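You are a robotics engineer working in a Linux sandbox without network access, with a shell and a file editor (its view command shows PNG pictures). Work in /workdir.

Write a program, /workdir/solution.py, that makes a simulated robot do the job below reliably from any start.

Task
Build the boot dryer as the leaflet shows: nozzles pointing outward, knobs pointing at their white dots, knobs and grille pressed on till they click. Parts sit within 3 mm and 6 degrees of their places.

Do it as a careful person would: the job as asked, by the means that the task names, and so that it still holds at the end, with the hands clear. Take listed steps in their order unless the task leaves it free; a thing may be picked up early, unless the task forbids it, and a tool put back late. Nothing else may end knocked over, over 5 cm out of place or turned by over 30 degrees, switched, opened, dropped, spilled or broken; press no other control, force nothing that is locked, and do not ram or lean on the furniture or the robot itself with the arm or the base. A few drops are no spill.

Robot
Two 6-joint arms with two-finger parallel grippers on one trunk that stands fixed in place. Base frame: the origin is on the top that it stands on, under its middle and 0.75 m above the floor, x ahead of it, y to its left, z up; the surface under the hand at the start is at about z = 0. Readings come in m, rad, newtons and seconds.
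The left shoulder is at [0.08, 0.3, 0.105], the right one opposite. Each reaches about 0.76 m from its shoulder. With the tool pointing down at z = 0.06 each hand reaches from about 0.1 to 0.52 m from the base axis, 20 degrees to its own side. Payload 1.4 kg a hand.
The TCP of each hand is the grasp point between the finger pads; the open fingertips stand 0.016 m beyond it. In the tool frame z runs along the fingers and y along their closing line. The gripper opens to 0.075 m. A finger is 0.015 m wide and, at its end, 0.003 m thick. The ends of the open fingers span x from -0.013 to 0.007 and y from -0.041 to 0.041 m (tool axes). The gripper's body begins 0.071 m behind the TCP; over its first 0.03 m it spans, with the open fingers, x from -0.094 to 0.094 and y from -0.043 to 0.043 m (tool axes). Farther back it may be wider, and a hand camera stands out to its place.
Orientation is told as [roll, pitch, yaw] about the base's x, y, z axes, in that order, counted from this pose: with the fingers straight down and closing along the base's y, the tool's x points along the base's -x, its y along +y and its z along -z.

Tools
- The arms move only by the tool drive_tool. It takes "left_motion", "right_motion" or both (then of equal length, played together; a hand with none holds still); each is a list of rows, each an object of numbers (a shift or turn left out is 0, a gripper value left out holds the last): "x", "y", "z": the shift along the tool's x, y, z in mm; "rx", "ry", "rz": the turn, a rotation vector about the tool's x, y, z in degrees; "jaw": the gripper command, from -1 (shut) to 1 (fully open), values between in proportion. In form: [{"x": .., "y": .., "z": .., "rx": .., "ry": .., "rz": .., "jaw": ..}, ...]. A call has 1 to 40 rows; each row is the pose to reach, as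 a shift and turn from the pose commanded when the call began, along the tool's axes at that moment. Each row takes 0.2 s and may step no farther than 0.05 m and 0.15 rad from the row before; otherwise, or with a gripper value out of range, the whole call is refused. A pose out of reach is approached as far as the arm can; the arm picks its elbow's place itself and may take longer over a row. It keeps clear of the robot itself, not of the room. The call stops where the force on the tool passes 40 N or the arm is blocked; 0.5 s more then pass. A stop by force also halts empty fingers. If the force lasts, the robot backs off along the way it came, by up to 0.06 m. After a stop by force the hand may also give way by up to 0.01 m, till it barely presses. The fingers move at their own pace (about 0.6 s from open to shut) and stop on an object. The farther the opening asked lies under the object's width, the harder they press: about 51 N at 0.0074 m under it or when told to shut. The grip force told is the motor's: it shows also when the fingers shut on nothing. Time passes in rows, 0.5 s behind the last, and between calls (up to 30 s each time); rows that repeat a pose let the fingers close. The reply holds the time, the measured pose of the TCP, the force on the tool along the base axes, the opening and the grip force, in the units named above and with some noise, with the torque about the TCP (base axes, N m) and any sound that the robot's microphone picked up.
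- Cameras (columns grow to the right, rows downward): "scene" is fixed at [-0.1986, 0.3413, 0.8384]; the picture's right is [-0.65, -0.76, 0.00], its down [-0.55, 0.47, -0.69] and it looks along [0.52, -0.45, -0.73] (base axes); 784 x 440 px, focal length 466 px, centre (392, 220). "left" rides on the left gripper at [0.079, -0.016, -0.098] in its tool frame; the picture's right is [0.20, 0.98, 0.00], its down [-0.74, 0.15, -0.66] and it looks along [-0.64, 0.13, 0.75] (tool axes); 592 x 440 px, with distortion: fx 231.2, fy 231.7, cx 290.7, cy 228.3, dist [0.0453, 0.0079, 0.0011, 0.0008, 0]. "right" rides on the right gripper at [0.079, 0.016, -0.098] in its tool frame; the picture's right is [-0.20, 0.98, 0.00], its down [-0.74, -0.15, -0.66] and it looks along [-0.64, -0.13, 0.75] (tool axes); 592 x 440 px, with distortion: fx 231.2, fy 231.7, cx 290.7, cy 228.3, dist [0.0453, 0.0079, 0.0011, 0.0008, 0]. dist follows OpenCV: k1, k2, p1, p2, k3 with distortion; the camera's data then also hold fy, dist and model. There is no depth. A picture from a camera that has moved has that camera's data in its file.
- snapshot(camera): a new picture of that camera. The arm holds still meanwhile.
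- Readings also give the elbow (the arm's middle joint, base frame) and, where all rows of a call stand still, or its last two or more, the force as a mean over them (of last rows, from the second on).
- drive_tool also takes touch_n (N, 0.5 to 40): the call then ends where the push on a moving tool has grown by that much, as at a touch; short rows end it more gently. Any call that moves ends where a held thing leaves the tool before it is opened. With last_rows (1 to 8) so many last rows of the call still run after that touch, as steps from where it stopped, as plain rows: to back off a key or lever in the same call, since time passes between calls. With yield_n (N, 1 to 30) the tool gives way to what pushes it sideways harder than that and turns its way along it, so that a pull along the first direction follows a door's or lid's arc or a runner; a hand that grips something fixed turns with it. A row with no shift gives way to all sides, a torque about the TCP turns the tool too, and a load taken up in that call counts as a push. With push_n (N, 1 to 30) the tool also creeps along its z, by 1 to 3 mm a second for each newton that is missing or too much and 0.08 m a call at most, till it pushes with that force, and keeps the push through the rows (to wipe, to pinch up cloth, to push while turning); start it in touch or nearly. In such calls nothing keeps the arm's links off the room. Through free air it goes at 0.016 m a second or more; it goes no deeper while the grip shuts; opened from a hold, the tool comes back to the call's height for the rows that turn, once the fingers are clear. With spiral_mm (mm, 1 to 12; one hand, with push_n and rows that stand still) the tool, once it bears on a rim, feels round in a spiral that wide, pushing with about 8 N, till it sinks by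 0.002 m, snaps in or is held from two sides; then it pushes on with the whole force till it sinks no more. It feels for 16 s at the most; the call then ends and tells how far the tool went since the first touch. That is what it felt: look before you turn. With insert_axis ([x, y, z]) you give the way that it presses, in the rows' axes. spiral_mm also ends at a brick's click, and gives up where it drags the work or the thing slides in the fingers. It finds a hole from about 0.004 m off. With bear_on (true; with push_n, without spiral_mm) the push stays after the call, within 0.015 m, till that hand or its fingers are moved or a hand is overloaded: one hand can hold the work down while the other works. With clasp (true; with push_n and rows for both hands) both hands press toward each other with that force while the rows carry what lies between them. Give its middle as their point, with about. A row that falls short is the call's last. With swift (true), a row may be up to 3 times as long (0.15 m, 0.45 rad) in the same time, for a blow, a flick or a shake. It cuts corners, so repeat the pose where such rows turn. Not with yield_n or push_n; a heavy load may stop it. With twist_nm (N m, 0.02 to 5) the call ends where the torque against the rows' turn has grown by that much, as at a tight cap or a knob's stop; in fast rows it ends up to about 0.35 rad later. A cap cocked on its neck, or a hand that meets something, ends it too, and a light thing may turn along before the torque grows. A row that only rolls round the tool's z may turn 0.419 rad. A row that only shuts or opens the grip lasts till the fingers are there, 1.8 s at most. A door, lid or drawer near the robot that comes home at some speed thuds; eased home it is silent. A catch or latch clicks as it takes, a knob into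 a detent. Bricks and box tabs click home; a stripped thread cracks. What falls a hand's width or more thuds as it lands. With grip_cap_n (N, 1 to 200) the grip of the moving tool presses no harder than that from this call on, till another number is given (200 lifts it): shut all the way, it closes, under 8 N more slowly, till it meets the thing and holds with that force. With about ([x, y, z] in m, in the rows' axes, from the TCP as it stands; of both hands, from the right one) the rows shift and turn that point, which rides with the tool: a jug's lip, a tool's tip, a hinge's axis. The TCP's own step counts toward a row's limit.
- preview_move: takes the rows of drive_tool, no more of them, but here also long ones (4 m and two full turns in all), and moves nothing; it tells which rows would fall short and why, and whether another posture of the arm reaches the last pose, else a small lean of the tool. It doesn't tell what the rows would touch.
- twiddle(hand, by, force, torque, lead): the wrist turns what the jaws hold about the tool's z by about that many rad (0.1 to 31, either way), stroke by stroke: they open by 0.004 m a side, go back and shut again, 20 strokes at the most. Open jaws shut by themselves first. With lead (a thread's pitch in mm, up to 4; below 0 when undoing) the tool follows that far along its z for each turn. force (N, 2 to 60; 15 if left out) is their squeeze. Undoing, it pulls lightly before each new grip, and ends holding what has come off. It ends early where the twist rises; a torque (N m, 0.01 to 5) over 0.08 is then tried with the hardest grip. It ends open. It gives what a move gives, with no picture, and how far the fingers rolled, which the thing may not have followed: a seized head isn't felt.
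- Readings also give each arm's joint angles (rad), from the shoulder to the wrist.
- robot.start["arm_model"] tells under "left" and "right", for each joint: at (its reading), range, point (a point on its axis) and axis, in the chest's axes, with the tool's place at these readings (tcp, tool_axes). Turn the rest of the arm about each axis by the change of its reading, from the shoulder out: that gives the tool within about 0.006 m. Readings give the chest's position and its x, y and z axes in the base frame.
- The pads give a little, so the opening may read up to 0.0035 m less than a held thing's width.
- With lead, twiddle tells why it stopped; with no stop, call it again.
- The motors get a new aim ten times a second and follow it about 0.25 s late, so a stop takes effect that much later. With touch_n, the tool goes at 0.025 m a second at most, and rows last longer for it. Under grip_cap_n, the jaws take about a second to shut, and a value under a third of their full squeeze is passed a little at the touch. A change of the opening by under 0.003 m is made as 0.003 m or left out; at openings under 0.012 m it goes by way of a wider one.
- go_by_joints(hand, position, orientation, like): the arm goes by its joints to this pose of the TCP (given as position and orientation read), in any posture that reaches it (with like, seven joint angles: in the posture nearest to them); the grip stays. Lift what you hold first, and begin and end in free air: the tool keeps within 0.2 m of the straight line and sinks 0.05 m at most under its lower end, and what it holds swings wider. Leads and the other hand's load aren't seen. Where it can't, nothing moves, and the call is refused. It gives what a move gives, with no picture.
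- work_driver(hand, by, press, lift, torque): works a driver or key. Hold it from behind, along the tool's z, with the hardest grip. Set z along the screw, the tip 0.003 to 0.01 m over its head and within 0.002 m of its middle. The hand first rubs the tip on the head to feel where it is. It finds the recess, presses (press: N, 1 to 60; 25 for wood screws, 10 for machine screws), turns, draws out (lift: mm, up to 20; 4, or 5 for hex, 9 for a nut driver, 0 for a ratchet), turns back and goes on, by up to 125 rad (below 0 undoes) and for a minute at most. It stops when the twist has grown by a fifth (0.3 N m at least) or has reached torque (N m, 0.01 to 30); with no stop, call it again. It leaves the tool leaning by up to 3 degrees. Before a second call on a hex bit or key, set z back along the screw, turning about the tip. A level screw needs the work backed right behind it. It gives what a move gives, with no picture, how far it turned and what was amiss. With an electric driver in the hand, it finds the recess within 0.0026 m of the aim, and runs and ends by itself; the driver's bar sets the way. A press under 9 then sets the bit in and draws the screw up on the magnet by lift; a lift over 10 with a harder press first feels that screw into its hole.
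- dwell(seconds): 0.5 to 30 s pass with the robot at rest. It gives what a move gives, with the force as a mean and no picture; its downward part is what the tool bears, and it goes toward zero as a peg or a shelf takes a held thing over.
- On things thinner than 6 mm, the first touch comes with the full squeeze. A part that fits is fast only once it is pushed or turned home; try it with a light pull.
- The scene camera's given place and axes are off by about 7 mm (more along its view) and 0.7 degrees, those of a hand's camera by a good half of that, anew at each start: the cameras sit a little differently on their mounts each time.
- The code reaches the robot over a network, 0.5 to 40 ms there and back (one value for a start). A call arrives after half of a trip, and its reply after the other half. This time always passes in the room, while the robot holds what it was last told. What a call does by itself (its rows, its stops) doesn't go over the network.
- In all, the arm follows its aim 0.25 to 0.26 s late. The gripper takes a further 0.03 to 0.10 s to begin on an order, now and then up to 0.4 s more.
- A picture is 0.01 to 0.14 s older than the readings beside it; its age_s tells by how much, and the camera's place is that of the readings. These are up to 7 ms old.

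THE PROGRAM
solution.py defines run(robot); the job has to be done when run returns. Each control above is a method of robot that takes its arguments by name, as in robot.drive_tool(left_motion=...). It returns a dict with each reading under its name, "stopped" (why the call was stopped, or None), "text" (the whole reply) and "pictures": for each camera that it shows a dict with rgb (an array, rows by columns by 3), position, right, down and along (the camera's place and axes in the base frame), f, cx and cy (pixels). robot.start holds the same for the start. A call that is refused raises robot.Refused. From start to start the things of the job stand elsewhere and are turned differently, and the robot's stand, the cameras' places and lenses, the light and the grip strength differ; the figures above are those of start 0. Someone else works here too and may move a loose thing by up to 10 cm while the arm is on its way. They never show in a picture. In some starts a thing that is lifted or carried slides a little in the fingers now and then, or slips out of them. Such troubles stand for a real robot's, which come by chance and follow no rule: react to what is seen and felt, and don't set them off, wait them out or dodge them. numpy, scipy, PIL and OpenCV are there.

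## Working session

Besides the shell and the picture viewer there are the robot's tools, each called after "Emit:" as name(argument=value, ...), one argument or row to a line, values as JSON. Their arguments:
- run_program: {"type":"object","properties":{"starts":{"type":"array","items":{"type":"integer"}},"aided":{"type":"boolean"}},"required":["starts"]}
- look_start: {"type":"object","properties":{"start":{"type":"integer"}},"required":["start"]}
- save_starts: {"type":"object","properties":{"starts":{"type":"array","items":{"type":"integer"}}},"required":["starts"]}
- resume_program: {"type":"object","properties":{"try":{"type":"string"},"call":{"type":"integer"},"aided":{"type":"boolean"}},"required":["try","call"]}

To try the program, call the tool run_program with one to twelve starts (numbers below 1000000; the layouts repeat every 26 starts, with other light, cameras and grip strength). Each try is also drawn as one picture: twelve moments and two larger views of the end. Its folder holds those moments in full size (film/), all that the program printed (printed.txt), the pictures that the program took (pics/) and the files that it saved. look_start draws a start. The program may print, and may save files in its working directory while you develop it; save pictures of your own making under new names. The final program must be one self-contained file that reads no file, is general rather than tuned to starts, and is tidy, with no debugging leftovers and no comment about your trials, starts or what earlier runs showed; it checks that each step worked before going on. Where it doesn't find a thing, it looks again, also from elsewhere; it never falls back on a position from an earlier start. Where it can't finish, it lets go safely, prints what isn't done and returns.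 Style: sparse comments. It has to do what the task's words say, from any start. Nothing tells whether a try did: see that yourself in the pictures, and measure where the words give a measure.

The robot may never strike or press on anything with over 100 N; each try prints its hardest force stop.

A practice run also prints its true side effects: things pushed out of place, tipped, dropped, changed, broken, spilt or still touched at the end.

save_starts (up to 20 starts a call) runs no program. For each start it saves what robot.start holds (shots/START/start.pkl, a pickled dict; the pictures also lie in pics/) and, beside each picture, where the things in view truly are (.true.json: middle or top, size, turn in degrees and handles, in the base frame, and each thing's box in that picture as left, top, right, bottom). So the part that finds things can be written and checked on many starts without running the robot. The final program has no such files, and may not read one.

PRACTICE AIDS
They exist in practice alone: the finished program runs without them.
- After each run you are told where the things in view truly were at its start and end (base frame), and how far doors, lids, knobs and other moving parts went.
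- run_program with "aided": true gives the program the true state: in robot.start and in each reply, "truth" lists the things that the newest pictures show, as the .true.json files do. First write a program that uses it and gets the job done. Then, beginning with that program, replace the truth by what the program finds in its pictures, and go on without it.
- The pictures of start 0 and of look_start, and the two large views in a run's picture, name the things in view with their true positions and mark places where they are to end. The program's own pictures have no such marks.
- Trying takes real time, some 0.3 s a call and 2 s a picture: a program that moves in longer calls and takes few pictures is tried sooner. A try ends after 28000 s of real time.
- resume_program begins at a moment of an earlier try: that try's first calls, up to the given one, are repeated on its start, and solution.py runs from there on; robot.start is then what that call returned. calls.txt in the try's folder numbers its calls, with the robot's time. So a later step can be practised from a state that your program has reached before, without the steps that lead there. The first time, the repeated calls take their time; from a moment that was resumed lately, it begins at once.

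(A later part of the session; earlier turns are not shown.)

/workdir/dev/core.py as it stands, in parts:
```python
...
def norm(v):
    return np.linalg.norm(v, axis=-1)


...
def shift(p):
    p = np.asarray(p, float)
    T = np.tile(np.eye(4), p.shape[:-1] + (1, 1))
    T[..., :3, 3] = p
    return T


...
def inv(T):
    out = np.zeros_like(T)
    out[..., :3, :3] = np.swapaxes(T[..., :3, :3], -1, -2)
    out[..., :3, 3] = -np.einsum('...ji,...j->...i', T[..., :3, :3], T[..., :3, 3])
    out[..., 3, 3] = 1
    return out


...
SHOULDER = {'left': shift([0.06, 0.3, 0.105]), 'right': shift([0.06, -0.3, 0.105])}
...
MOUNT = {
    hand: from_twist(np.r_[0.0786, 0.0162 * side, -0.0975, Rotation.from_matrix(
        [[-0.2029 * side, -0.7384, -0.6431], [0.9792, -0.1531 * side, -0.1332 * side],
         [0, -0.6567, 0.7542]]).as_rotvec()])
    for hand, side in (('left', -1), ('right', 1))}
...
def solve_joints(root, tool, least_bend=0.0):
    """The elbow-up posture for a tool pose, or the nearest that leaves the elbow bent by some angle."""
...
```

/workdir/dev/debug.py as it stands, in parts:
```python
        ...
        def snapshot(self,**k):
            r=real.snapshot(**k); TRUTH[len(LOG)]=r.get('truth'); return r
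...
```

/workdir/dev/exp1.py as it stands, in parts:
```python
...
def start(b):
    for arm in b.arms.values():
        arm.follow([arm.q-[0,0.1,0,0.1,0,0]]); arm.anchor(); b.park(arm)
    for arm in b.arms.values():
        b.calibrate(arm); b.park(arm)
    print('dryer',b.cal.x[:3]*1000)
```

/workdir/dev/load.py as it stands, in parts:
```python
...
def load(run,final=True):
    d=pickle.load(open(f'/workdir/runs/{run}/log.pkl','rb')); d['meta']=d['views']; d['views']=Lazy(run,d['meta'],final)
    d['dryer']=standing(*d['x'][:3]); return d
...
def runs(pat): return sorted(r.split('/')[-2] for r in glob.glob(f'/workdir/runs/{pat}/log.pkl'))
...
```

```bash
cd /workdir/dev; python3 - <<'EOF'
from load import *
import re
np.set_printoptions(precision=2,suppress=True,linewidth=200)
A=[];B=[]
for r in runs('02[89]*')+runs('03[0-7]*')+runs('040*'):
    meta=pickle.load(open(f'/workdir/runs/{r}/log.pkl','rb'))['views']; k=9
    for l in open(f'/workdir/runs/{r}/debug.txt'):
        if 'CARRY' in l: k=0 if 'reseat' not in l else 9
        m=re.match(r'\s+measure (\d+) approach (.*?) \[(.*?)\]',l)
        if m:
            k+=1; v=np.array(m.group(3).split(),float); n=int(m.group(1))
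            if k==2: A.append((norm(v[:3]),meta[n-1]['q'],meta[n]['q'],r,n,m.group(2),v[:3]))
        m=re.match(r'\s+sight (\d+) (left|right) True \[(.*?)\]',l)
        if m and int(m.group(1))>17:
            v=np.array(m.group(3).split(),float); n=int(m.group(1)); B.append((norm(v[:3]),meta[n]['q'],r,n,v))
A.sort(key=lambda x:-x[0]); B.sort(key=lambda x:-x[0])
print(len(A),np.percentile([a[0] for a in A],[50,90,99]))
for a in A[:22]: print(round(a[0],1),*a[1:2],a[2][2].round(2),*a[3:])
for lo,hi in ((0,.55),(.55,.65),(.65,.75),(.75,.9),(.9,1.2),(1.2,2),(2,3)):
    x=[a[0] for a in A if lo<a[1][2]<=hi]; y=[b[0] for b in B if lo<b[1][2]<=hi]; print(lo,hi,len(x),np.percentile(x or [0],[50,90,100]),len(y),np.percentile(y or [0],[50,90,100]))
for b in B[:16]: print(round(b[0],1),*b[1:])
EOF
```

```text
726 [0.83 1.66 3.06]
10.4 [-0.6   0.7   1.13  1.16  0.71 -1.71] 1.31 032_start138 137 boot nozzle [-10.2   1.3  -1.8]
7.3 [-0.46  0.63  1.28  1.48  0.69 -1.26] 1.52 032_start127 122 boot nozzle [-7.3  0.6 -0.3]
6.6 [-0.88  0.9   0.5   1.5   0.06  0.3 ] 0.75 040_start227 54 heat knob [-1.   6.1 -2.2]
5.3 [-0.64  0.73  0.78  1.2   0.16  0.4 ] 1.0 032_start138 29 cedar block [ 2.5  3.2 -3.4]
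4.4 [-0.31  0.4   1.63  1.34  0.73 -1.44] 1.86 028_start120 181 boot nozzle [-4.1 -0.9 -1.2]
3.7 [-0.46  0.06  1.68  1.15 -0.18 -0.64] 1.86 037_start171 58 cedar block [-0.4 -3.7 -0.1]
3.2 [-0.62  0.71  0.82  1.53  0.43  1.37] 1.14 028_start120 29 cedar block [1.9 0.3 2.5]
3.1 [-0.1  -0.34  2.07  1.21 -0.03 -0.17] 2.2 028_start124 156 air tube [0.  3.1 0. ]
2.9 [-1.33  0.6   0.99  1.3   0.45  1.01] 1.2 037_start184 29 cedar block [ 2.   0.4 -2.1]
2.8 [ 1.5  -0.13  1.92  1.46 -0.05 -1.09] 2.18 028_start123 68 drip cup [-1.1  2.6  0.3]
2.8 [-0.51  0.52  1.2   1.1   0.67  1.15] 1.42 032_start130 173 shoe nozzle [-2.4 -0.  -1.4]
2.7 [-0.63  0.91  0.47  1.54  0.01  0.84] 0.56 040_start233 71 drip cup [-1.6 -2.2  0.2]
2.7 [1.05 0.46 1.38 0.6  0.45 0.41] 1.45 028_start126 167 shoe nozzle [ 1.1 -2.4 -0.6]
2.7 [0.09 0.41 1.26 1.37 0.03 0.57] 1.5 040_start226 49 filter [-2.4  0.9  0.8]
2.7 [0.91 0.84 0.57 1.45 0.46 1.12] 0.98 032_start138 165 shoe nozzle [-2.1  1.3 -1. ]
2.5 [-1.56  0.29  1.48  0.79  0.05  0.08] 1.6 037_start157 29 cedar block [-0.6 -1.7 -1.7]
2.5 [-0.4  -0.35  2.09  1.46  0.09 -0.44] 2.41 032_start145 47 grille [ 1.8 -1.7  0. ]
2.5 [-0.35  0.65  0.92  1.04 -0.08 -0.22] 1.09 028_start125 29 cedar block [ 1.3  1.9 -0.9]
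2.4 [ 0.97  0.19  1.86  1.5   0.51 -1.02] 2.1 028_start123 128 boot nozzle [-2.3  0.4  0.7]
2.4 [-0.51  0.52  1.2   1.09  0.66  1.15] 1.42 037_start156 174 shoe nozzle [-1.2  0.6 -2. ]
2.4 [-1.2   0.34  1.42  1.    0.25  0.52] 1.55 040_start227 29 cedar block [0.1 2.  1.3]
2.3 [-0.36  0.84  0.71  1.27 -0.78 -1.09] 0.88 032_start140 112 air tube [-0.7  1.  -2. ]
0 0.55 12 [1.28 2.68 6.56] 0 [0. 0. 0.]
0.55 0.65 11 [1.4  2.26 2.66] 1 [0.77 0.77 0.77]
0.65 0.75 23 [0.99 1.97 2.34] 3 [2.15 2.3  2.33]
0.75 0.9 59 [0.85 1.39 5.3 ] 32 [ 0.83  1.76 28.5 ]
0.9 1.2 96 [ 0.83  1.64 10.44] 108 [0.75 1.62 3.52]
1.2 2 344 [0.79 1.56 7.33] 574 [0.74 1.44 9.1 ]
2 3 181 [0.86 1.62 3.1 ] 86 [0.74 1.32 2.22]
28.5 [-1.01  0.74  0.9   1.31 -0.02 -0.02] 032_start154 46 [28.5 -0.1 -0.5 -0.   0.   0.6]
9.1 [-0.78  0.46  1.34  1.28  0.06  0.74] 037_start184 48 [-8.4  3.5  0.3  0.1 -0.3  0.4]
3.9 [0.57 0.37 1.46 1.02 0.11 0.58] 028_start128 31 [-2.5 -1.2 -2.7 -0.1  0.6 -0.1]
3.8 [-0.93  0.76  0.89  1.23  0.21  0.62] 028_start124 85 [ 2.5  2.6 -1.1  0.4 -0.2  0.3]
3.5 [-0.92  0.75  0.91  1.21  0.19  0.61] 028_start124 83 [-3.  -1.4 -1.2  0.2  0.2 -0.2]
3.4 [0.56 0.37 1.45 1.04 0.09 0.58] 032_start154 31 [-0.9 -1.6 -2.9 -0.1  0.1  0.1]
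3.4 [-0.88  0.75  0.99  1.08  0.27  0.68] 028_start118 40 [-3.3  0.8 -0.3  0.3  0.4 -0. ]
3.3 [0.6  0.1  1.78 0.77 0.18 0.36] 028_start125 31 [-3.2 -0.5 -0.5  0.1 -0.   0.2]
3.2 [-0.96  0.59  1.19  0.95 -0.16 -0.44] 028_start124 93 [ 2.7  1.7  0.2 -0.1 -0.2  0.2]
3.1 [-0.81  0.68  1.01  1.19 -0.47 -1.11] 037_start157 31 [ 0.9  1.1  2.7 -0.3 -0.2  0. ]
3.0 [0.81 0.48 1.26 1.17 0.07 0.75] 037_start171 60 [-1.  -2.2 -1.7 -0.2  0.2  0. ]
2.9 [-0.75  0.47  1.33  1.21 -0.51 -1.29] 037_start184 31 [-1.6  1.1 -2.1  0.2  0.2 -0.2]
2.8 [-0.45  0.45  1.35  1.25  0.46  1.22] 040_start227 32 [-1.3 -2.3  1.  -0.2  0.1 -0.1]
2.7 [-0.98  0.52  1.22  1.22  0.12  0.7 ] 032_start141 48 [-0.9  1.2 -2.3  0.5  0.3  0.1]
2.7 [-0.94  0.31  1.47  1.39 -0.02 -1.53] 028_start128 78 [-2.4 -1.1 -0.3 -0.1  0.3 -0.1]
2.6 [-0.92  0.76  0.9   1.22  0.2   0.61] 028_start124 84 [-1.9 -1.3 -1.3  0.1  0.2 -0.1]
```

```bash
cd /workdir; grep -n "CARRY\|!!" runs/040_start233/debug.txt | cut -c1-170 | head -24; sed -n '/442:STOP/,+8p' runs/040_start233/debug.txt | cut -c1-400 | head -30; cat > solution.py <<'EOF'
import pickle
def run(robot):
    print(robot.start['text'][:1500])
    pickle.dump([robot.start, robot.snapshot(camera='left'), robot.snapshot(camera='scene')],open('out.pkl','wb'))
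EOF
cd dev; python3 - <<'EOF'
from load import *
import json
np.set_printoptions(precision=2,suppress=True,linewidth=200)
for n in ('104','108','121'):
    p=json.load(open(f'/workdir/runs/039_start233/pics/{n}_left.json')); T=shift(p['position']); T[:3,:3]=np.array([p['right'],p['down'],p['along']]).T
    tool=T@inv(MOUNT['left']); print(n,T[:3,3]*1000,tool[:3,3]*1000,solve_joints(SHOULDER['left'],tool))
EOF
```

```text
20:126s CARRY cedar block right relay from [ 154. -258.] to [  84. -138.] yaw -136 tilt -17 w 14 score 4 keep 17 wall 109
32:167s CARRY cedar block right place from [  85. -138.] to [97.  0.] yaw -90 tilt 12 w 14 score 85 keep 17 wall 136
48:200s CARRY filter left place from [433. 109.] to [30.  0.] yaw -90 tilt 12 w 6 score 81 keep 17 wall 165
65:248s CARRY grille right place from [240. 131.] to [30.  0.] yaw -80 tilt 12 w 60 score 85 keep 17 wall 202
83:300s CARRY heat knob right place from [ 298. -271.] to [-38.   0.] yaw 90 tilt 12 w 29 score 77 keep 17 wall 247
102:340s CARRY timer knob right place from [ 239. -306.] to [-92.   0.] yaw 90 tilt 12 w 34 score 83 keep 17 wall 283
120:384s CARRY drip cup right place from [ 124. -483.] to [ 68. -85.] yaw 0 tilt 0 w 60 score 81 keep 17 wall 323
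136:431s CARRY drip cup right place from [ 439. -534.] to [-68. -85.] yaw 0 tilt 0 w 60 score 80 keep 17 wall 363
139:!! 442:STOP  the arm was blocked; the commanded pose
142:!! 446:STOP  the arm was blocked; the commanded pose
154:!! 462:F d not get round the drip cup@g
155:462s CARRY drip cup left place from [110. 130.] to [-68.  85.] yaw 0 tilt 0 w 60 score 80 keep 17 wall 383
175:521s CARRY drip cup left place from [176. 257.] to [68. 85.] yaw 30 tilt 0 w 60 score 80 keep 17 wall 433
195:574s CARRY drip cup right place from [ 448. -544.] to [-68. -85.] yaw 0 tilt 0 w 60 score 80 keep 17 wall 478
212:618s CARRY air tube right place from [ 368. -408.] to [ 68. -85.] yaw 0 tilt 12 w 38 score 85 keep 17 wall 519
230:658s CARRY air tube right place from [ 381. -305.] to [-68. -85.] yaw 0 tilt 12 w 38 score 85 keep 17 wall 564
247:692s CARRY air tube left place from [289. 323.] to [-68.  85.] yaw -120 tilt 12 w 38 score 85 keep 17 wall 598
268:747s CARRY air tube left place from [583. 259.] to [68. 85.] yaw 0 tilt 36 w 38 score 80 keep 17 wall 650
286:802s CARRY extension right place from [ 342. -556.] to [ 68. -85.] yaw -10 tilt 24 w 38 score 84 keep 17 wall 704
303:847s CARRY extension left place from [469. 403.] to [68. 85.] yaw -50 tilt 24 w 38 score 83 keep 17 wall 744
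320:892s CARRY boot nozzle right place from [ 245. -409.] to [ 68. -85.] yaw -10 tilt 30 w 38 score 73 keep 17 wall 797
337:!! 938:off boot z-1 a80
338:938s CARRY boot nozzle left reseat from [ 356. -162.] to [ 68. -85.] yaw -80 tilt 60 w 38 score 467 keep 17 wall 846
352:!! 983:off boot z-1 a11
!! 442:STOP  the arm was blocked; the commanded pose
      text ['the right forearm leant on something, up to 12 N', 'stopped in row 8 (right hand): the arm was blocked; the commanded pose is now the measured one']
    measure 71 approach drip cup [-1.6 -2.2  0.2 -0.  -0.  -0. ] 0.85 192
!! 446:STOP  the arm was blocked; the commanded pose
      text ['the right forearm leant on something, up to 11 N', 'stopped in row 9 (right hand): the arm was blocked; the commanded pose is now the measured one']
      text ['the right forearm leant on something, up to 7 N']
      text ['the right forearm leant on something, up to 10 N']
      text ['the right forearm leant on something, up to 8 N']
      settle False [ -4.4  -6.9 -14.5] [-0.7 -0.7 -0.9]
104 [ 266.4 -165.9  179.3] [ 166.62 -232.86  140.47] [-1.31  0.6   1.1   0.92  0.45  1.59]
108 [ 260.4 -182.7  132.9] [ 158.56 -246.48   94.09] [-1.33  0.66  1.19  0.77  0.46  1.6 ]
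121 [ 253.8 -194.2  130.8] [ 151.05 -256.63   92.2 ] [-1.35  0.71  1.11  0.81  0.46  1.59]
```

Emit:
resume_program(
  try="039_start233",
  call=100,
)

```text
start 233: the program ran to its end; ended at 175 s after 2 calls; force stops 0; side effects: bd cedar is still touched; bd base is still touched; picture: runs/042_start233/film.png
truly, at the start (base frame, m): boot dryer base middle [0.284, -0.079, 0.042], turned -87.0 degrees; dryer air filter middle [0.435, 0.108, 0.014], turned 0.0 degrees; cedar scent block middle [0.154, -0.257, 0.023], turned 12.0 degrees; drip cup middle [0.11, 0.13, 0.007], turned 42.0 degrees; long air tube middle [0.585, 0.259, 0.048], turned -137.0 degrees; shoe nozzle middle [0.404, 0.189, 0.04], turned 74.0 degrees; drip cup middle [0.124, -0.481, 0.007], turned -88.0 degrees; long air tube middle [0.368, -0.406, 0.048], turned 144.0 degrees; shoe nozzle middle [0.488, -0.358, 0.04], turned -44.0 degrees; drip cup middle [0.177, 0.258, 0.007], turned -121.0 degrees; long air tube middle [0.29, 0.323, 0.048], turned -83.0 degrees; short extension tube middle [0.471, 0.404, 0.036], turned 29.0 degrees; boot nozzle middle [0.408, 0.3, 0.048], turned -98.0 degrees; drip cup middle [0.448, -0.542, 0.007], turned 25.0 degrees; long air tube middle [0.38, -0.304, 0.048], turned -45.0 degrees; short extension tube middle [0.341, -0.554, 0.036], turned 35.0 degrees
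truly, at the end (base frame, m): boot dryer base middle [0.284, -0.079, 0.042], turned -87.0 degrees; dryer air filter middle [0.435, 0.108, 0.014], turned 0.0 degrees; cedar scent block middle [0.135, -0.286, 0.047], turned 134.0 degrees; drip cup middle [0.11, 0.13, 0.007], turned 42.0 degrees; long air tube middle [0.585, 0.259, 0.048], turned -137.0 degrees; shoe nozzle middle [0.404, 0.189, 0.04], turned 74.0 degrees; drip cup middle [0.124, -0.481, 0.007], turned -88.0 degrees; long air tube middle [0.368, -0.406, 0.048], turned 144.0 degrees; shoe nozzle middle [0.488, -0.358, 0.04], turned -44.0 degrees; drip cup middle [0.177, 0.258, 0.007], turned -121.0 degrees; long air tube middle [0.29, 0.323, 0.048], turned -83.0 degrees; short extension tube middle [0.471, 0.404, 0.036], turned 29.0 degrees; boot nozzle middle [0.408, 0.3, 0.048], turned -98.0 degrees; drip cup middle [0.448, -0.542, 0.007], turned 25.0 degrees; long air tube middle [0.38, -0.304, 0.048], turned -45.0 degrees; short extension tube middle [0.341, -0.554, 0.036], turned 35.0 degrees
t: 175.0
left_position: [0.1586, -0.2737, 0.0674]
left_orientation: [-0.857, 0.606, -0.403]
left_wrist_force: [-2.5, 2.6, -0.2]
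left_ft_torque: [-0.02, 0.01, -0.12]
left_finger_gap: 0.0127
left_finger_force: 54.9
left_joint angles: [1.124, 1.255, 0.0, 0.501, 0.998, 0.62, 1.206]
left_elbow: [0.177, 0.0561, 0.187]
right_position: [0.259, -0.2991, 0.3024]
right_orientation: [0.004, -0.941, 0.005]
right_wrist_force: [0.2, -0.9, 0.0]
right_ft_torque: [-0.02, -0.02, 0.03]
right_finger_gap: 0.075
right_finger_force: 0.1
right_joint angles: [0.0, -0.709, 0.0, 1.756, 1.152, 1.562, -0.003]
right_elbow: [-0.0919, -0.3, 0.3061]
left joints allow a turn about the tool's z of: [0.0, -0.873]
chest position: [0.0, 0.0001, 0.1049]
chest axes: [[1.0, 0.0, 0.0], [0.0, 1.0, 0.0], [0.0, 0.0, 1.0]]
stops so far: 1
stopped in row 31 (left hand): the arm was blocked (hand on something outside); the commanded pose is now the measured one
```

```bash
cd /workdir; cat src/10_shapes.py; sed -n 108,245p src/20_vision.py
```

```text
# ---------------------------------------------------------------- shapes

def slab(low, high, corner=0.0):
    """A block: its pose, its half sizes and the radius of its four upright corners."""
    return shift(np.add(low, high) / 2), np.subtract(high, low) / 2, corner


def post(a, b, radius):
    T = shift(np.add(a, b) / 2)
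    T[:3, :3] = Rotation.align_vectors([np.subtract(b, a)], [Z])[0].as_matrix()
    return T, np.array([radius, radius, norm(np.subtract(b, a)) / 2]), radius


def distance(blocks, points, reach=0.08):
    """Signed distance from each point to the nearest block, at most reach."""
    flat = points.reshape(-1, 3).T.astype(np.float32)
    out = np.full(flat.shape[1], reach)
    for T, half, corner in blocks if flat.size else ():
        size = np.abs(T[:3, :3]) @ half + reach
        near = np.flatnonzero((np.abs(flat - T[:3, 3:].astype(np.float32)) < size[:, None]).all(0))
        if len(near):
            x, y, z = np.abs(T[:3, :3].T @ (flat[:, near] - T[:3, 3:])) - (half - [corner, corner, 0])[:, None]
            side = np.hypot(x.clip(0), y.clip(0)) + np.maximum(x, y).clip(None, 0) - corner
            gap = np.hypot(side.clip(0), z.clip(0)) + np.maximum(side, z).clip(None, 0)
            out[near] = np.minimum(out[near], gap)
    return out.reshape(points.shape[:-1])


class Shape:
    """A thing's edges, its curved outlines, the convex solids that hide things and the blocks that bound it.

    Built in millimetres. A line's sign is +1 where its outer side is the brighter one, -1 where it is
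    the darker one and 0 where either may be; it shows only from the side that `face` points to.
    A line with a fillet is a rounded right-angled corner.
    """

    def __init__(self):
        self.lines, self.sweeps, self.solids, self.blocks = [], [], [], []
        self.colour = None

    def line(self, points, tangent, outward, sign=0, face=(0, 0, 0), fillet=0):
        tangent, outward, face = (np.broadcast_to(np.array(v, float), points.shape) for v in (tangent, outward, face))
        sign, fillet = np.full((2, len(points)), [[sign], [fillet * MM]])
        self.lines.append((points * MM, unit(tangent), unit(outward), sign, face, fillet))

    def segment(self, a, b, outward, n, sign=0, face=(0, 0, 0), fillet=0):
        self.line(between(a, b, n), np.subtract(b, a), outward, sign, face, fillet)

    def rim(self, r, z, up, n, fillet):
        """The rounded upper (up is +1) or lower (-1) end of an upright rod."""
        u = circle(n)
        self.line(u * r + z * Z, np.cross(Z, u), u + up * Z, fillet=fillet)

    def ring(self, r, z, n, sign=0, side=0, at=(0, 0)):
        """A circle on a top face (side 0), or only its near (+1) or far (-1) half."""
        u = circle(n)
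        self.line(u * r + [*at, z], np.cross(Z, u), u, sign, side * u if side else Z)

    def sweep(self, centres, axes, radii, slopes):
        self.sweeps.append((centres * MM, axes, radii * MM, slopes))

    def solid(self, corners):
        corners = np.asarray(corners, float) * MM
        self.solids.append((corners, np.unique(ConvexHull(corners).equations.round(7), axis=0)))

    def rod(self, r, z0, z1, n, at=(0, 0), r1=None):
        r1 = r1 or r
        self.sweep(between([*at, z0], [*at, z1], n), np.tile(Z, (n, 1)), between(r, r1, n),
                   np.full(n, (r1 - r) / (z1 - z0)))
        self.solid(np.r_[circle(16) * r + [*at, z0], circle(16) * r1 + [*at, z1]])
        self.blocks.append(post(np.array([*at, z0]) * MM, np.array([*at, z1]) * MM, r * MM))

    def can(self, r, height, top, foot, n, m, r1=None):
        """A rod from the ground up, with fillets at its top and its foot."""
        self.rod(r, 0, height, n, r1=r1)
        self.rim(r1 or r, height, 1, m, top)
        self.rim(r, 0, -1, m, foot)

    def box(self, hx, hy, z0, z1, top, foot, side, n):
        for k, (j, z, fillet) in itertools.product((1, -1), ((1, z1, top), (-1, z0, foot))):
            self.segment((2 - hx, k * hy, z), (hx - 2, k * hy, z), (0, k, j), n, fillet=fillet)
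            self.segment((k * hx, 2 - hy, z), (k * hx, hy - 2, z), (k, 0, j), n // 3, fillet=fillet)
            self.segment((k * hx, j * hy, z0 + 2), (k * hx, j * hy, z1 - 2), (k, j, 0), n, fillet=side)
        self.solid(list(itertools.product((hx, -hx), (hy, -hy), (z0, z1))))
        self.blocks.append(slab(np.array([-hx, -hy, z0]) * MM, np.array([hx, hy, z1]) * MM))

    def finish(self):
        self.lines = [np.concatenate(column) for column in zip(*self.lines)]
        self.sweeps = [np.concatenate(column) for column in zip(*self.sweeps)]
        self.corners = np.concatenate([corners for corners, _ in self.solids])
        self.middle = (self.corners.min(0) + self.corners.max(0)) / 2
        return self

    def blocks_at(self, pose):
        return [(pose @ T, half, corner) for T, half, corner in self.blocks]

    def probes(self, scale=1.0, grow=0.0):
        """Points all over the shape's blocks, shrunk or grown."""
        ring = np.r_[circle(8), [0 * Z]]
        return np.concatenate([apply(T, ((ring if corner else np.sign(ring)) + k * Z) * (half * scale + grow))
                               for T, half, corner in self.blocks
                               for k in np.linspace(-1, 1, 2 + int(half[2] / 0.015))])

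    def edges(self, eye):
        """Edge points as seen from eye, their normals across the line of sight, signs and visibility."""
        points, tangent, outward, sign, face, fillet = self.lines
        ray = unit(points - eye)
        normal = np.cross(ray, tangent)
        shown = ((face * ray).sum(1) <= 0) & (norm(normal) > 0.12)
        normal = unit(normal) * np.where((normal * outward).sum(1) < 0, -1, 1)[:, None]
        points = points + fillet[:, None] * (normal - np.sqrt(2) * outward)
        shown &= (fillet == 0) | ((normal * outward).sum(1) > np.sqrt(0.5))
        if self.sweeps:
            centres, axes, radii, slopes = self.sweeps
            along = ((eye - centres) * axes).sum(1)
            across = eye - centres - along[:, None] * axes
            c = ((radii + slopes * along) / np.maximum(norm(across), 1e-6)).clip(-1, 1)[:, None]
            for k in (1, -1):
                u = c * unit(across) + k * np.sqrt(1 - c * c) * np.cross(axes, unit(across))
                points = np.r_[points, centres + radii[:, None] * u]
                normal = np.r_[normal, unit(u - slopes[:, None] * axes)]
                shown = np.r_[shown, np.abs(c[:, 0]) < 0.97]
                sign = np.r_[sign, 0 * radii]
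        return points, normal, sign, shown

    def hides(self, eye, points, grow=-0.7 * MM):
        hidden = np.zeros(len(points), bool)
        for _, planes in self.solids:
            rate = (points - eye) @ planes[:, :3].T
            t = -(planes[:, :3] @ eye + planes[:, 3] - grow) / np.where(np.abs(rate) < 1e-12, 1e-12, rate)
            hidden |= np.where(rate < 0, t, 0).max(1) < np.where(rate < 0, 1, t).min(1).clip(None, 1)
        return hidden


DECK, SPIGOT_TOP = 49.8, 84
SPIGOTS = [(68.2, 85.2), (68.2, -85.2), (-68, 85.2), (-68, -85.2)]
WELL_X, SLOT_X, HEAT_X, TIMER_X = 30.1, 97, -37.7, -91.9


def dryer_shape():
    s = Shape()
    hx, hy, corner = 120, 135, 22.3
    for z, inset, side in ((DECK - 0.4, 0.4, -1), (DECK - 1.05, 0.2, 1), (4.1, 0, 1)):
        for k, u in enumerate(np.split(circle(24), 4)):
            centre = [(hx - corner) * (1, -1, -1, 1)[k], (hy - corner) * (1, 1, -1, -1)[k], z]
            s.line(u * (corner - inset) + centre, np.cross(Z, u), u, 0, side * u)
        for k in (1, -1):
            x, y = k * (hx - inset), k * (hy - inset)
            s.segment((x, corner - hy, z), (x, hy - corner, z), k * X, 30, 0, side * k * X)
            s.segment((corner - hx, y, z), (hx - corner, y, z), k * Y, 26, 0, side * k * Y)
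    rim = circle(16) * corner + np.sign(circle(16)) * [hx - corner, hy - corner, 0]
    s.solid(np.r_[rim + 4.1 * Z, rim + (DECK - 0.4) * Z])
    s.blocks.append(slab(np.array([-hx, -hy, 0]) * MM, np.array([hx, hy, DECK]) * MM, corner * MM))
    s.blocks.append(post(WELL_X * MM * X, np.array([WELL_X, 0, 56]) * MM, 27 * MM))
    spigot, vent, bar = 15.3, 11.65, 1.2
    for x, y in SPIGOTS:
        s.rod(spigot, DECK, SPIGOT_TOP - 1.5, 8, (x, y))
        s.ring(spigot, DECK, 24, side=1, at=(x, y))
        s.ring(vent, SPIGOT_TOP, 24, 1, at=(x, y))
        for a, b in itertools.product((X, -X), (Y, -Y)):
            for out, along in ((a, b), (b, a)):
                start = np.array([x, y, SPIGOT_TOP]) + bar * out
                s.segment(start + 3 * along, start + 10 * along, out, 2, -1, Z)
    well, wall, lip = 24.25, 26.9, 55.85
    s.ring(well, lip, 48, 1, at=(WELL_X, 0))
    s.ring(wall, DECK, 40, side=1, at=(WELL_X, 0))
    for k in (1, -1):
        x, y = SLOT_X + k * 7.45, k * 20.8
        s.segment((x, -18, DECK), (x, 18, DECK), k * X, 10, 1, Z)
        s.segment((SLOT_X - 5, y, DECK), (SLOT_X + 5, y, DECK), k * Y, 4, 1, Z)
    dot, shaft = 3.04, 2.6
    for x in (HEAT_X, TIMER_X):
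        s.ring(dot, DECK, 16, -1, at=(x, 23))
        s.ring(shaft, 57, 8, -1, at=(x, 0))
    return s.finish()


def tube_shape(height, r, step):
    s = Shape()
    shoulder, spigot, vent = height - 19.85, 15.45, 11.55
    s.can(r, shoulder, 1.1, 0.1, int(height // 6), 40)
    s.ring(step, shoulder, 40, side=1)
    s.rod(spigot, shoulder, height - 1.5, 5)
    s.rim(spigot, height, 1, 32, 3.7)
    s.ring(vent, height, 24, 1)
    return s.finish()


def cup_shape():
    s = Shape()
    wall, inner, hub, hole = 12.9, 27.7, 20.16, 15.8
    s.can(30, wall, 0.1, 1.4, 4, 56)
    s.ring(inner, wall, 48, 1)
    s.ring(hub, 14, 40, -1)
    s.ring(hole, 14, 40, 1)
    s.solid(np.r_[circle(16) * hub, circle(16) * hub + 14 * Z])
    return s.finish()


def grille_shape():
    s = Shape()
    height, slit = 21.6, 2.54
    s.can(29.87, height, 2.5, 0.4, 6, 56)
    for r in 24.15 - 5.51 * np.arange(3):
        s.ring(r, height, 24, 1)
        s.ring(r - slit, height, 24, -1)
    return s.finish()


def filter_shape():
    s = Shape()
    s.can(23.9, 12.4, 0.5, 2.8, 3, 48)
    s.ring(20.8, 12.2, 40, 1)
    s.box(16, 3, 12.2, 28, 1, 0.1, 1, 6)
    return s.finish()


def cedar_shape():
    s = Shape()
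    s.box(20, 6.85, 0, 45, 2.7, 1, 0.1, 15)
    return s.finish()


def knob_shape(r, r1, end):
    """A tapered knob with a pointer line that runs out to end."""
    s = Shape()
    start, half, level = 1.6, 1.75, 18.2
    s.can(r, 18.5, 2.6, 0.2, 6, 32, r1)
    for k in (1, -1):
        s.segment((start + 1, k * half, level), (end - 1, k * half, level), k * Y, 8, -1, Z)
    s.segment((start, -0.5, level), (start, 0.5, level), -X, 1, -1, Z)
    return s.finish()


def nozzle_shape(spine, mouth):
    """A collar and a spout that follows a cubic Bezier curve; spine holds x and z of its last three points."""
    s = Shape()
    collar = 32
    s.rod(18.72, 0, collar, 8)
    s.rim(18.72, 0, -1, 40, 0.3)
    curve = BPoly(np.c_[np.insert([(0, collar), *spine], 1, 0, 1), [18.45, 17.2, 20.05, 11.27]][:, None], [0, 1])

    def stations(t):
        value, speed = curve(t), curve(t, 1)
        return value[:, :3], unit(speed[:, :3]), value[:, 3], speed[:, 3] / norm(speed[:, :3])

    s.sweep(*stations(between(0, 1, 18)))
    centres, axes, radii, _ = stations(np.linspace(0, 1, 5))
    spokes = [circle(24) @ [np.cross(Y, axis), Y, axis] for axis in axes]
    rings = [centre + r * u for centre, r, u in zip(centres, radii, spokes)]
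    for k in range(4):
        s.solid(np.r_[rings[k], rings[k + 1]])
        s.blocks.append(post(centres[k] * MM, centres[k + 1] * MM, radii[k:k + 2].mean() * MM))
    out, tangent = spokes[-1], np.cross(axes[-1], spokes[-1])
    s.line(rings[-1], tangent, out + axes[-1], fillet=0.1)
    if mouth:
        s.line(centres[-1] + mouth * out, tangent, out, 1, axes[-1])
    return s.finish()


def leaflet_shape():
    s = Shape()
    half, length, tip = 206, 295, 28 * DEG
    top = length * np.array([np.sin(tip), 0, np.cos(tip)])
    s.segment(-half * Y, half * Y, -top, 40)
    s.segment(top - half * Y, top + half * Y, top, 20)
    for k in (1, -1):
        s.segment(k * half * Y, top + k * half * Y, k * Y, 25)
    s.solid([a + k * half * Y for a in (0 * top, top, top * [1, 0, 0]) for k in (1, -1)])
    T, size, corner = slab(np.array([0, -half, 0]) * MM, np.array([20, half, length]) * MM)
    s.blocks.append((turn(1, tip) @ T, size, corner))
    return s.finish()


def finger_shape(side):
    """One finger in the tool frame with the jaws shut; side is the sign of its y."""
    s = Shape()
    tip = [(6, 0, 16), (2, 0, 16), (6, 3, 16), (2, 3, 16)]
    knee = [(6, 0, 3), (-10, 0, 6), (6, 5, 3), (-10, 5, 6)]
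    root = [(10, 3, -60), (-68, 3, -48), (10, 24, -58), (-68, 24, -48)]
    plate = [(10, 3, -70), (-68, 3, -70), (10, 24, -70), (-68, 24, -70)]
    for lower, upper in ((tip, knee), (knee, root), (root, plate)):
        s.solid(np.array(lower + upper) * [1, side, 1])
    s.segment((6, 0, 0), (6, 0, 1), X, 1)
    return s.finish()


def cover(*spans):
    """A box on the robot that only matters for what it hides."""
    s = Shape()
    s.solid(list(itertools.product(*spans)))
    return s


DRYER = dryer_shape()
LEAFLET = leaflet_shape()
FINGERS = {side: finger_shape(side) for side in (1, -1)}
PALM = cover((13, -94), (55, -55), (-69, -110))
UPPER_ARM = cover((32, -32), (36, -36), (-30, 150))
FOOT_PLATE = cover((28, -28), (95, -95), (-65, -45))

def find_steps(view, uv, across, sign, reach, colour):
    """Offset and weight of the likeliest step along each short line; outlines have the colour on their inside."""
    if not len(uv):
        return np.zeros(0), np.zeros(0)
    k = np.arange(-reach - 1.5, reach + 1.6, 0.5)
    line = uv[:, None] + k[:, None] * across[:, None]
    beside = np.c_[-across[:, 1], across[:, 0]][:, None]
    profile = sum(sample(view.image, line + j * beside) for j in (-1, 0, 1)) / 3
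    step, k = profile[:, 4:] - profile[:, :-4], k[2:-2]
    size = np.where(sign[:, None] == 0, np.sqrt((step ** 2).mean(2)), np.maximum(step.mean(2) * sign[:, None], 0))
    mid = size[:, 1:-1]
    peak = 1.0 * ((mid >= size[:, :-2]) & (mid > size[:, 2:]))
    if colour:
        inside = sample(view.may_be(colour), line[:, 3:-3] - 2.2 * across[:, None]) / 255
        peak *= np.where(sign[:, None] == 0, 0.2 + 0.8 * inside, 1)
    each, best = np.arange(len(uv)), (peak * mid / (mid + 12) * np.exp(-0.5 * (k[1:-1] / reach) ** 2)).argmax(1)
    a, b, c = (size[each, best + j] for j in range(3))
    offset = k[best + 1] + 0.25 * (a - c) / np.minimum(a - 2 * b + c, -1e-6)
    return offset, peak[each, best] * (b > 3) * b ** 2 / (b ** 2 + 100)


def visible_edges(view, shape, T, blockers=()):
    eye = inv(T)[:3, 3]
    points, normals, sign, shown = shape.edges(eye)
    seen = apply(T, points)
    keep = np.flatnonzero(shown & (seen[:, 2] > 0.03) & view.usable(view.pixels(seen)))
    keep = keep[~shape.hides(eye, points[keep])]
    for other, pose in blockers:
        back = inv(pose)
        keep = keep[~other.hides(back[:3, 3], apply(back, seen[keep]), 1 * MM)]
    return seen[keep], normals[keep] @ T[:3, :3].T, sign[keep]


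class Edges:
    """A shape's edges at pose T in the camera's frame, matched to the picture within reach pixels.

    A small twist x of the shape in the camera's frame should make `rows @ x` equal `offset`.
    """

    def __init__(self, view, shape, T, reach, blockers=()):
        points, normals, sign = visible_edges(view, shape, T, blockers)
        self.uv, across, scale = view.on_screen(points, normals)
        self.offset, self.weight = find_steps(view, self.uv, across, sign, reach, shape.colour)
        self.rows = np.c_[normals, np.cross(points, normals)] * scale[:, None]
        self.hits = (self.weight * np.exp(-0.5 * (self.offset / 0.8) ** 2)).sum()


@dataclass
class Fit:
    pose: np.ndarray
    information: np.ndarray
    hits: float
    count: int
    surprise: float

    @property
    def share(self):
        return self.hits / (self.count + 5)

    @property
    def score(self):
        return self.hits - 0.35 * self.count - self.surprise


def fit(shape, pose, spread, sights, reaches=(6, 4, 3, 2, 2), start=np.zeros(6)):
    """Refines a pose on the edges in one or more pictures, beginning a twist away from it.

    spread is the covariance of a twist in the shape's own frame. Each sight is a view, the transform from
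    the pose's frame to its camera, and the (shape, pose in that camera) pairs that may be in the way.
    """
    prior, total, pose = np.linalg.inv(spread), start, pose @ from_twist(start)
    for reach in reaches:
        found = [Edges(view, shape, T @ pose, reach, blockers) for view, T, blockers in sights]
        rows = np.concatenate([e.rows @ adjoint(T @ pose) for e, (_, T, _) in zip(found, sights)])
        offset = np.concatenate([e.offset for e in found])
        weight = np.concatenate([e.weight for e in found])
        x = np.zeros(6)
        for scale in reach / np.array([1.5, 2.5, 3.5, 4]):
            w = weight / (1 + ((offset - rows @ x) / scale) ** 2) ** 2 / max(scale, 1) ** 2
            information = rows.T @ (rows * w[:, None])
            x = np.linalg.solve(information + prior, rows.T @ (w * offset) - prior @ total)
        pose, total = pose @ from_twist(x), total + x
    found = [Edges(view, shape, T @ pose, 2, blockers) for view, T, blockers in sights]
    hits, count = sum(e.hits for e in found), sum(len(e.offset) for e in found)
    return Fit(pose, information, hits, count, total @ prior @ total)


@lru_cache(1)
def edge_maps(view):
    """How well each pixel matches an edge of each of 16 directions: signed ones first, then either sign."""
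    smooth = cv2.GaussianBlur(np.log(np.maximum(view.image.mean(2), 0) + 20), (0, 0), 1.2)
    gx, gy = cv2.Sobel(smooth, cv2.CV_32F, 1, 0) / 8, cv2.Sobel(smooth, cv2.CV_32F, 0, 1) / 8
    size = np.hypot(gx, gy) + 1e-6
    gain = size / (size + 0.02) * (view.free > 0)
    maps = []
    for dx, dy, _ in turn(2, np.arange(16) * np.pi / 8)[:, :3, 0].tolist():
        match = np.maximum((gx * dx + gy * dy) / size, 0) ** 2
        maps.append(cv2.GaussianBlur(cv2.dilate(match * match * match * gain, np.ones((3, 3))), (0, 0), 1.5))
    maps = np.pad((255 * np.array(maps)).astype(np.uint8), ((0, 0), (1, 1), (1, 1)))
    return np.r_[maps, np.maximum(maps, np.roll(maps, 8, 0))]


def best_guesses(view, shape, T, twists, count, blockers=()):
    """Of many small twists of a shape at pose T in the camera's frame, those that fit best and differ."""
    points, normals, sign = visible_edges(view, shape, T, blockers)
    if len(points) < 8:
        return twists[:1]
    some = slice(None, None, 1 + len(points) // 200)
    points, normals, sign = points[some], normals[some], sign[some]
    across = view.on_screen(points, normals)[1]
    layer = np.rint(np.arctan2(across[:, 1], across[:, 0]) * 8 / np.pi + 8 * (sign < 0)).astype(int) % 16
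    moves = shift(twists[:, :3])
    moves[:, :3, :3] = Rotation.from_rotvec(twists[:, 3:]).as_matrix()
    uv = view.pixels(apply(T @ moves @ inv(T), points))
    u, v = np.moveaxis(np.rint(uv).astype(int) + 1, -1, 0)
    maps = edge_maps(view)
    score = maps[layer + 16 * (sign == 0), v.clip(0, maps.shape[1] - 1), u.clip(0, maps.shape[2] - 1)].mean(1)
    chosen = []
    for _ in range(count):
        chosen.append(score.argmax())
        score[norm(uv[:, ::8] - uv[chosen[-1], ::8]).mean(1) < 5] = -1
    return twists[chosen]


def search_fit(shape, view, T, spread, rng, blockers=()):
    """Fits a shape near pose T in the camera's frame, from several starts where that pose is unsure."""
    starts, reaches = [np.zeros(6)], [(5, 3, 2, 2)]
    if np.sqrt(spread.diagonal()[:3].max()) * view.focal[0] / norm(T[:3, 3]) > 2:
        twists = rng.multivariate_normal(np.zeros(6), 1.5 * spread, 4000)
        starts += list(best_guesses(view, shape, T, twists, 5, blockers))
        reaches = [(8, 6, 4, 3, 2, 2), (4, 3, 2, 2)]
    return max((fit(shape, T, 4 * spread, [(view, np.eye(4), blockers)], reach, start)
                for start in starts for reach in reaches), key=lambda found: found.score)


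def spread_of(position, tilt, yaw):
    return np.diag(np.r_[np.broadcast_to(position, 3), tilt, tilt, yaw] ** 2)
```

```bash
cd /workdir; ls; ls src dev | head -150; wc -l src/*.py; cp /tmp/solution_wrapper.py solution.py; cat solution.py
```

```text
build.py
d1
dev
pics
runs
shots
solution.py
src
start0
v
dev:
__pycache__
ba.py
ba2.py
ba3.py
ba4.py
config.json
core.py
debug.py
exp1.py
exp2.py
exp3.py
exp4.py
exp5.py
guard.py
guard_b.pkl
guard_in.pkl
guard_x.npy
kin.py
layouts
load.py
m2.py
mont.py
mv.py
ov.py
prev_rows.pkl
shapes.py
show.py
show2.py
sub.py
sv.py
t1.py
t10.py
t11.py
t12.py
t13.py
t14.py
t15.py
t16.py
t17.py
t18.py
t19.py
t2.py
t20.py
t21.py
t22.py
t23.py
t24.py
t25.py
t26.py
t27.py
t28.py
t29.py
t3.py
t30.py
t31.py
t32.py
t33.py
t34.py
t35.py
t36.py
t37.py
t38.py
t39.py
t4.py
t40.py
t41.py
t42.py
t43.py
t44.py
t45.py
t46.py
t47.py
t48.py
t49.py
t5.py
t50.py
t51.py
t52.py
t53.py
t54.py
t55.py
t56.py
t57.py
t58.py
t59.py
t6.py
t60.py
t61.py
t62.py
t63.py
t64.py
t65.py
t66.py
t67.py
t68.py
t69.py
t7.py
t70.py
t71.py
t72.py
t73.py
t74.py
t75.py
t76.py
t77.py
t78.py
t79.py
t80.py
t81.py
t82.py
t83.py
t84.py
t85.py
t86.py
t87.py
t90.py
t91.py
t92.py
vis.py
x.py
zoom.py

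src:
00_head.py
10_shapes.py
20_vision.py
30_calibration.py
40_arm.py
50_space.py
60_parts.py
65_scene.py
70_finding.py
80_survey.py
90_builder.py
   181 src/00_head.py
   302 src/10_shapes.py
   245 src/20_vision.py
   119 src/30_calibration.py
   174 src/40_arm.py
   130 src/50_space.py
   174 src/60_parts.py
   281 src/65_scene.py
   144 src/70_finding.py
   354 src/80_survey.py
   336 src/90_builder.py
  2440 total
import sys; sys.path.insert(0,'/workdir/dev')
from debug import main
def run(robot): main(robot)
```

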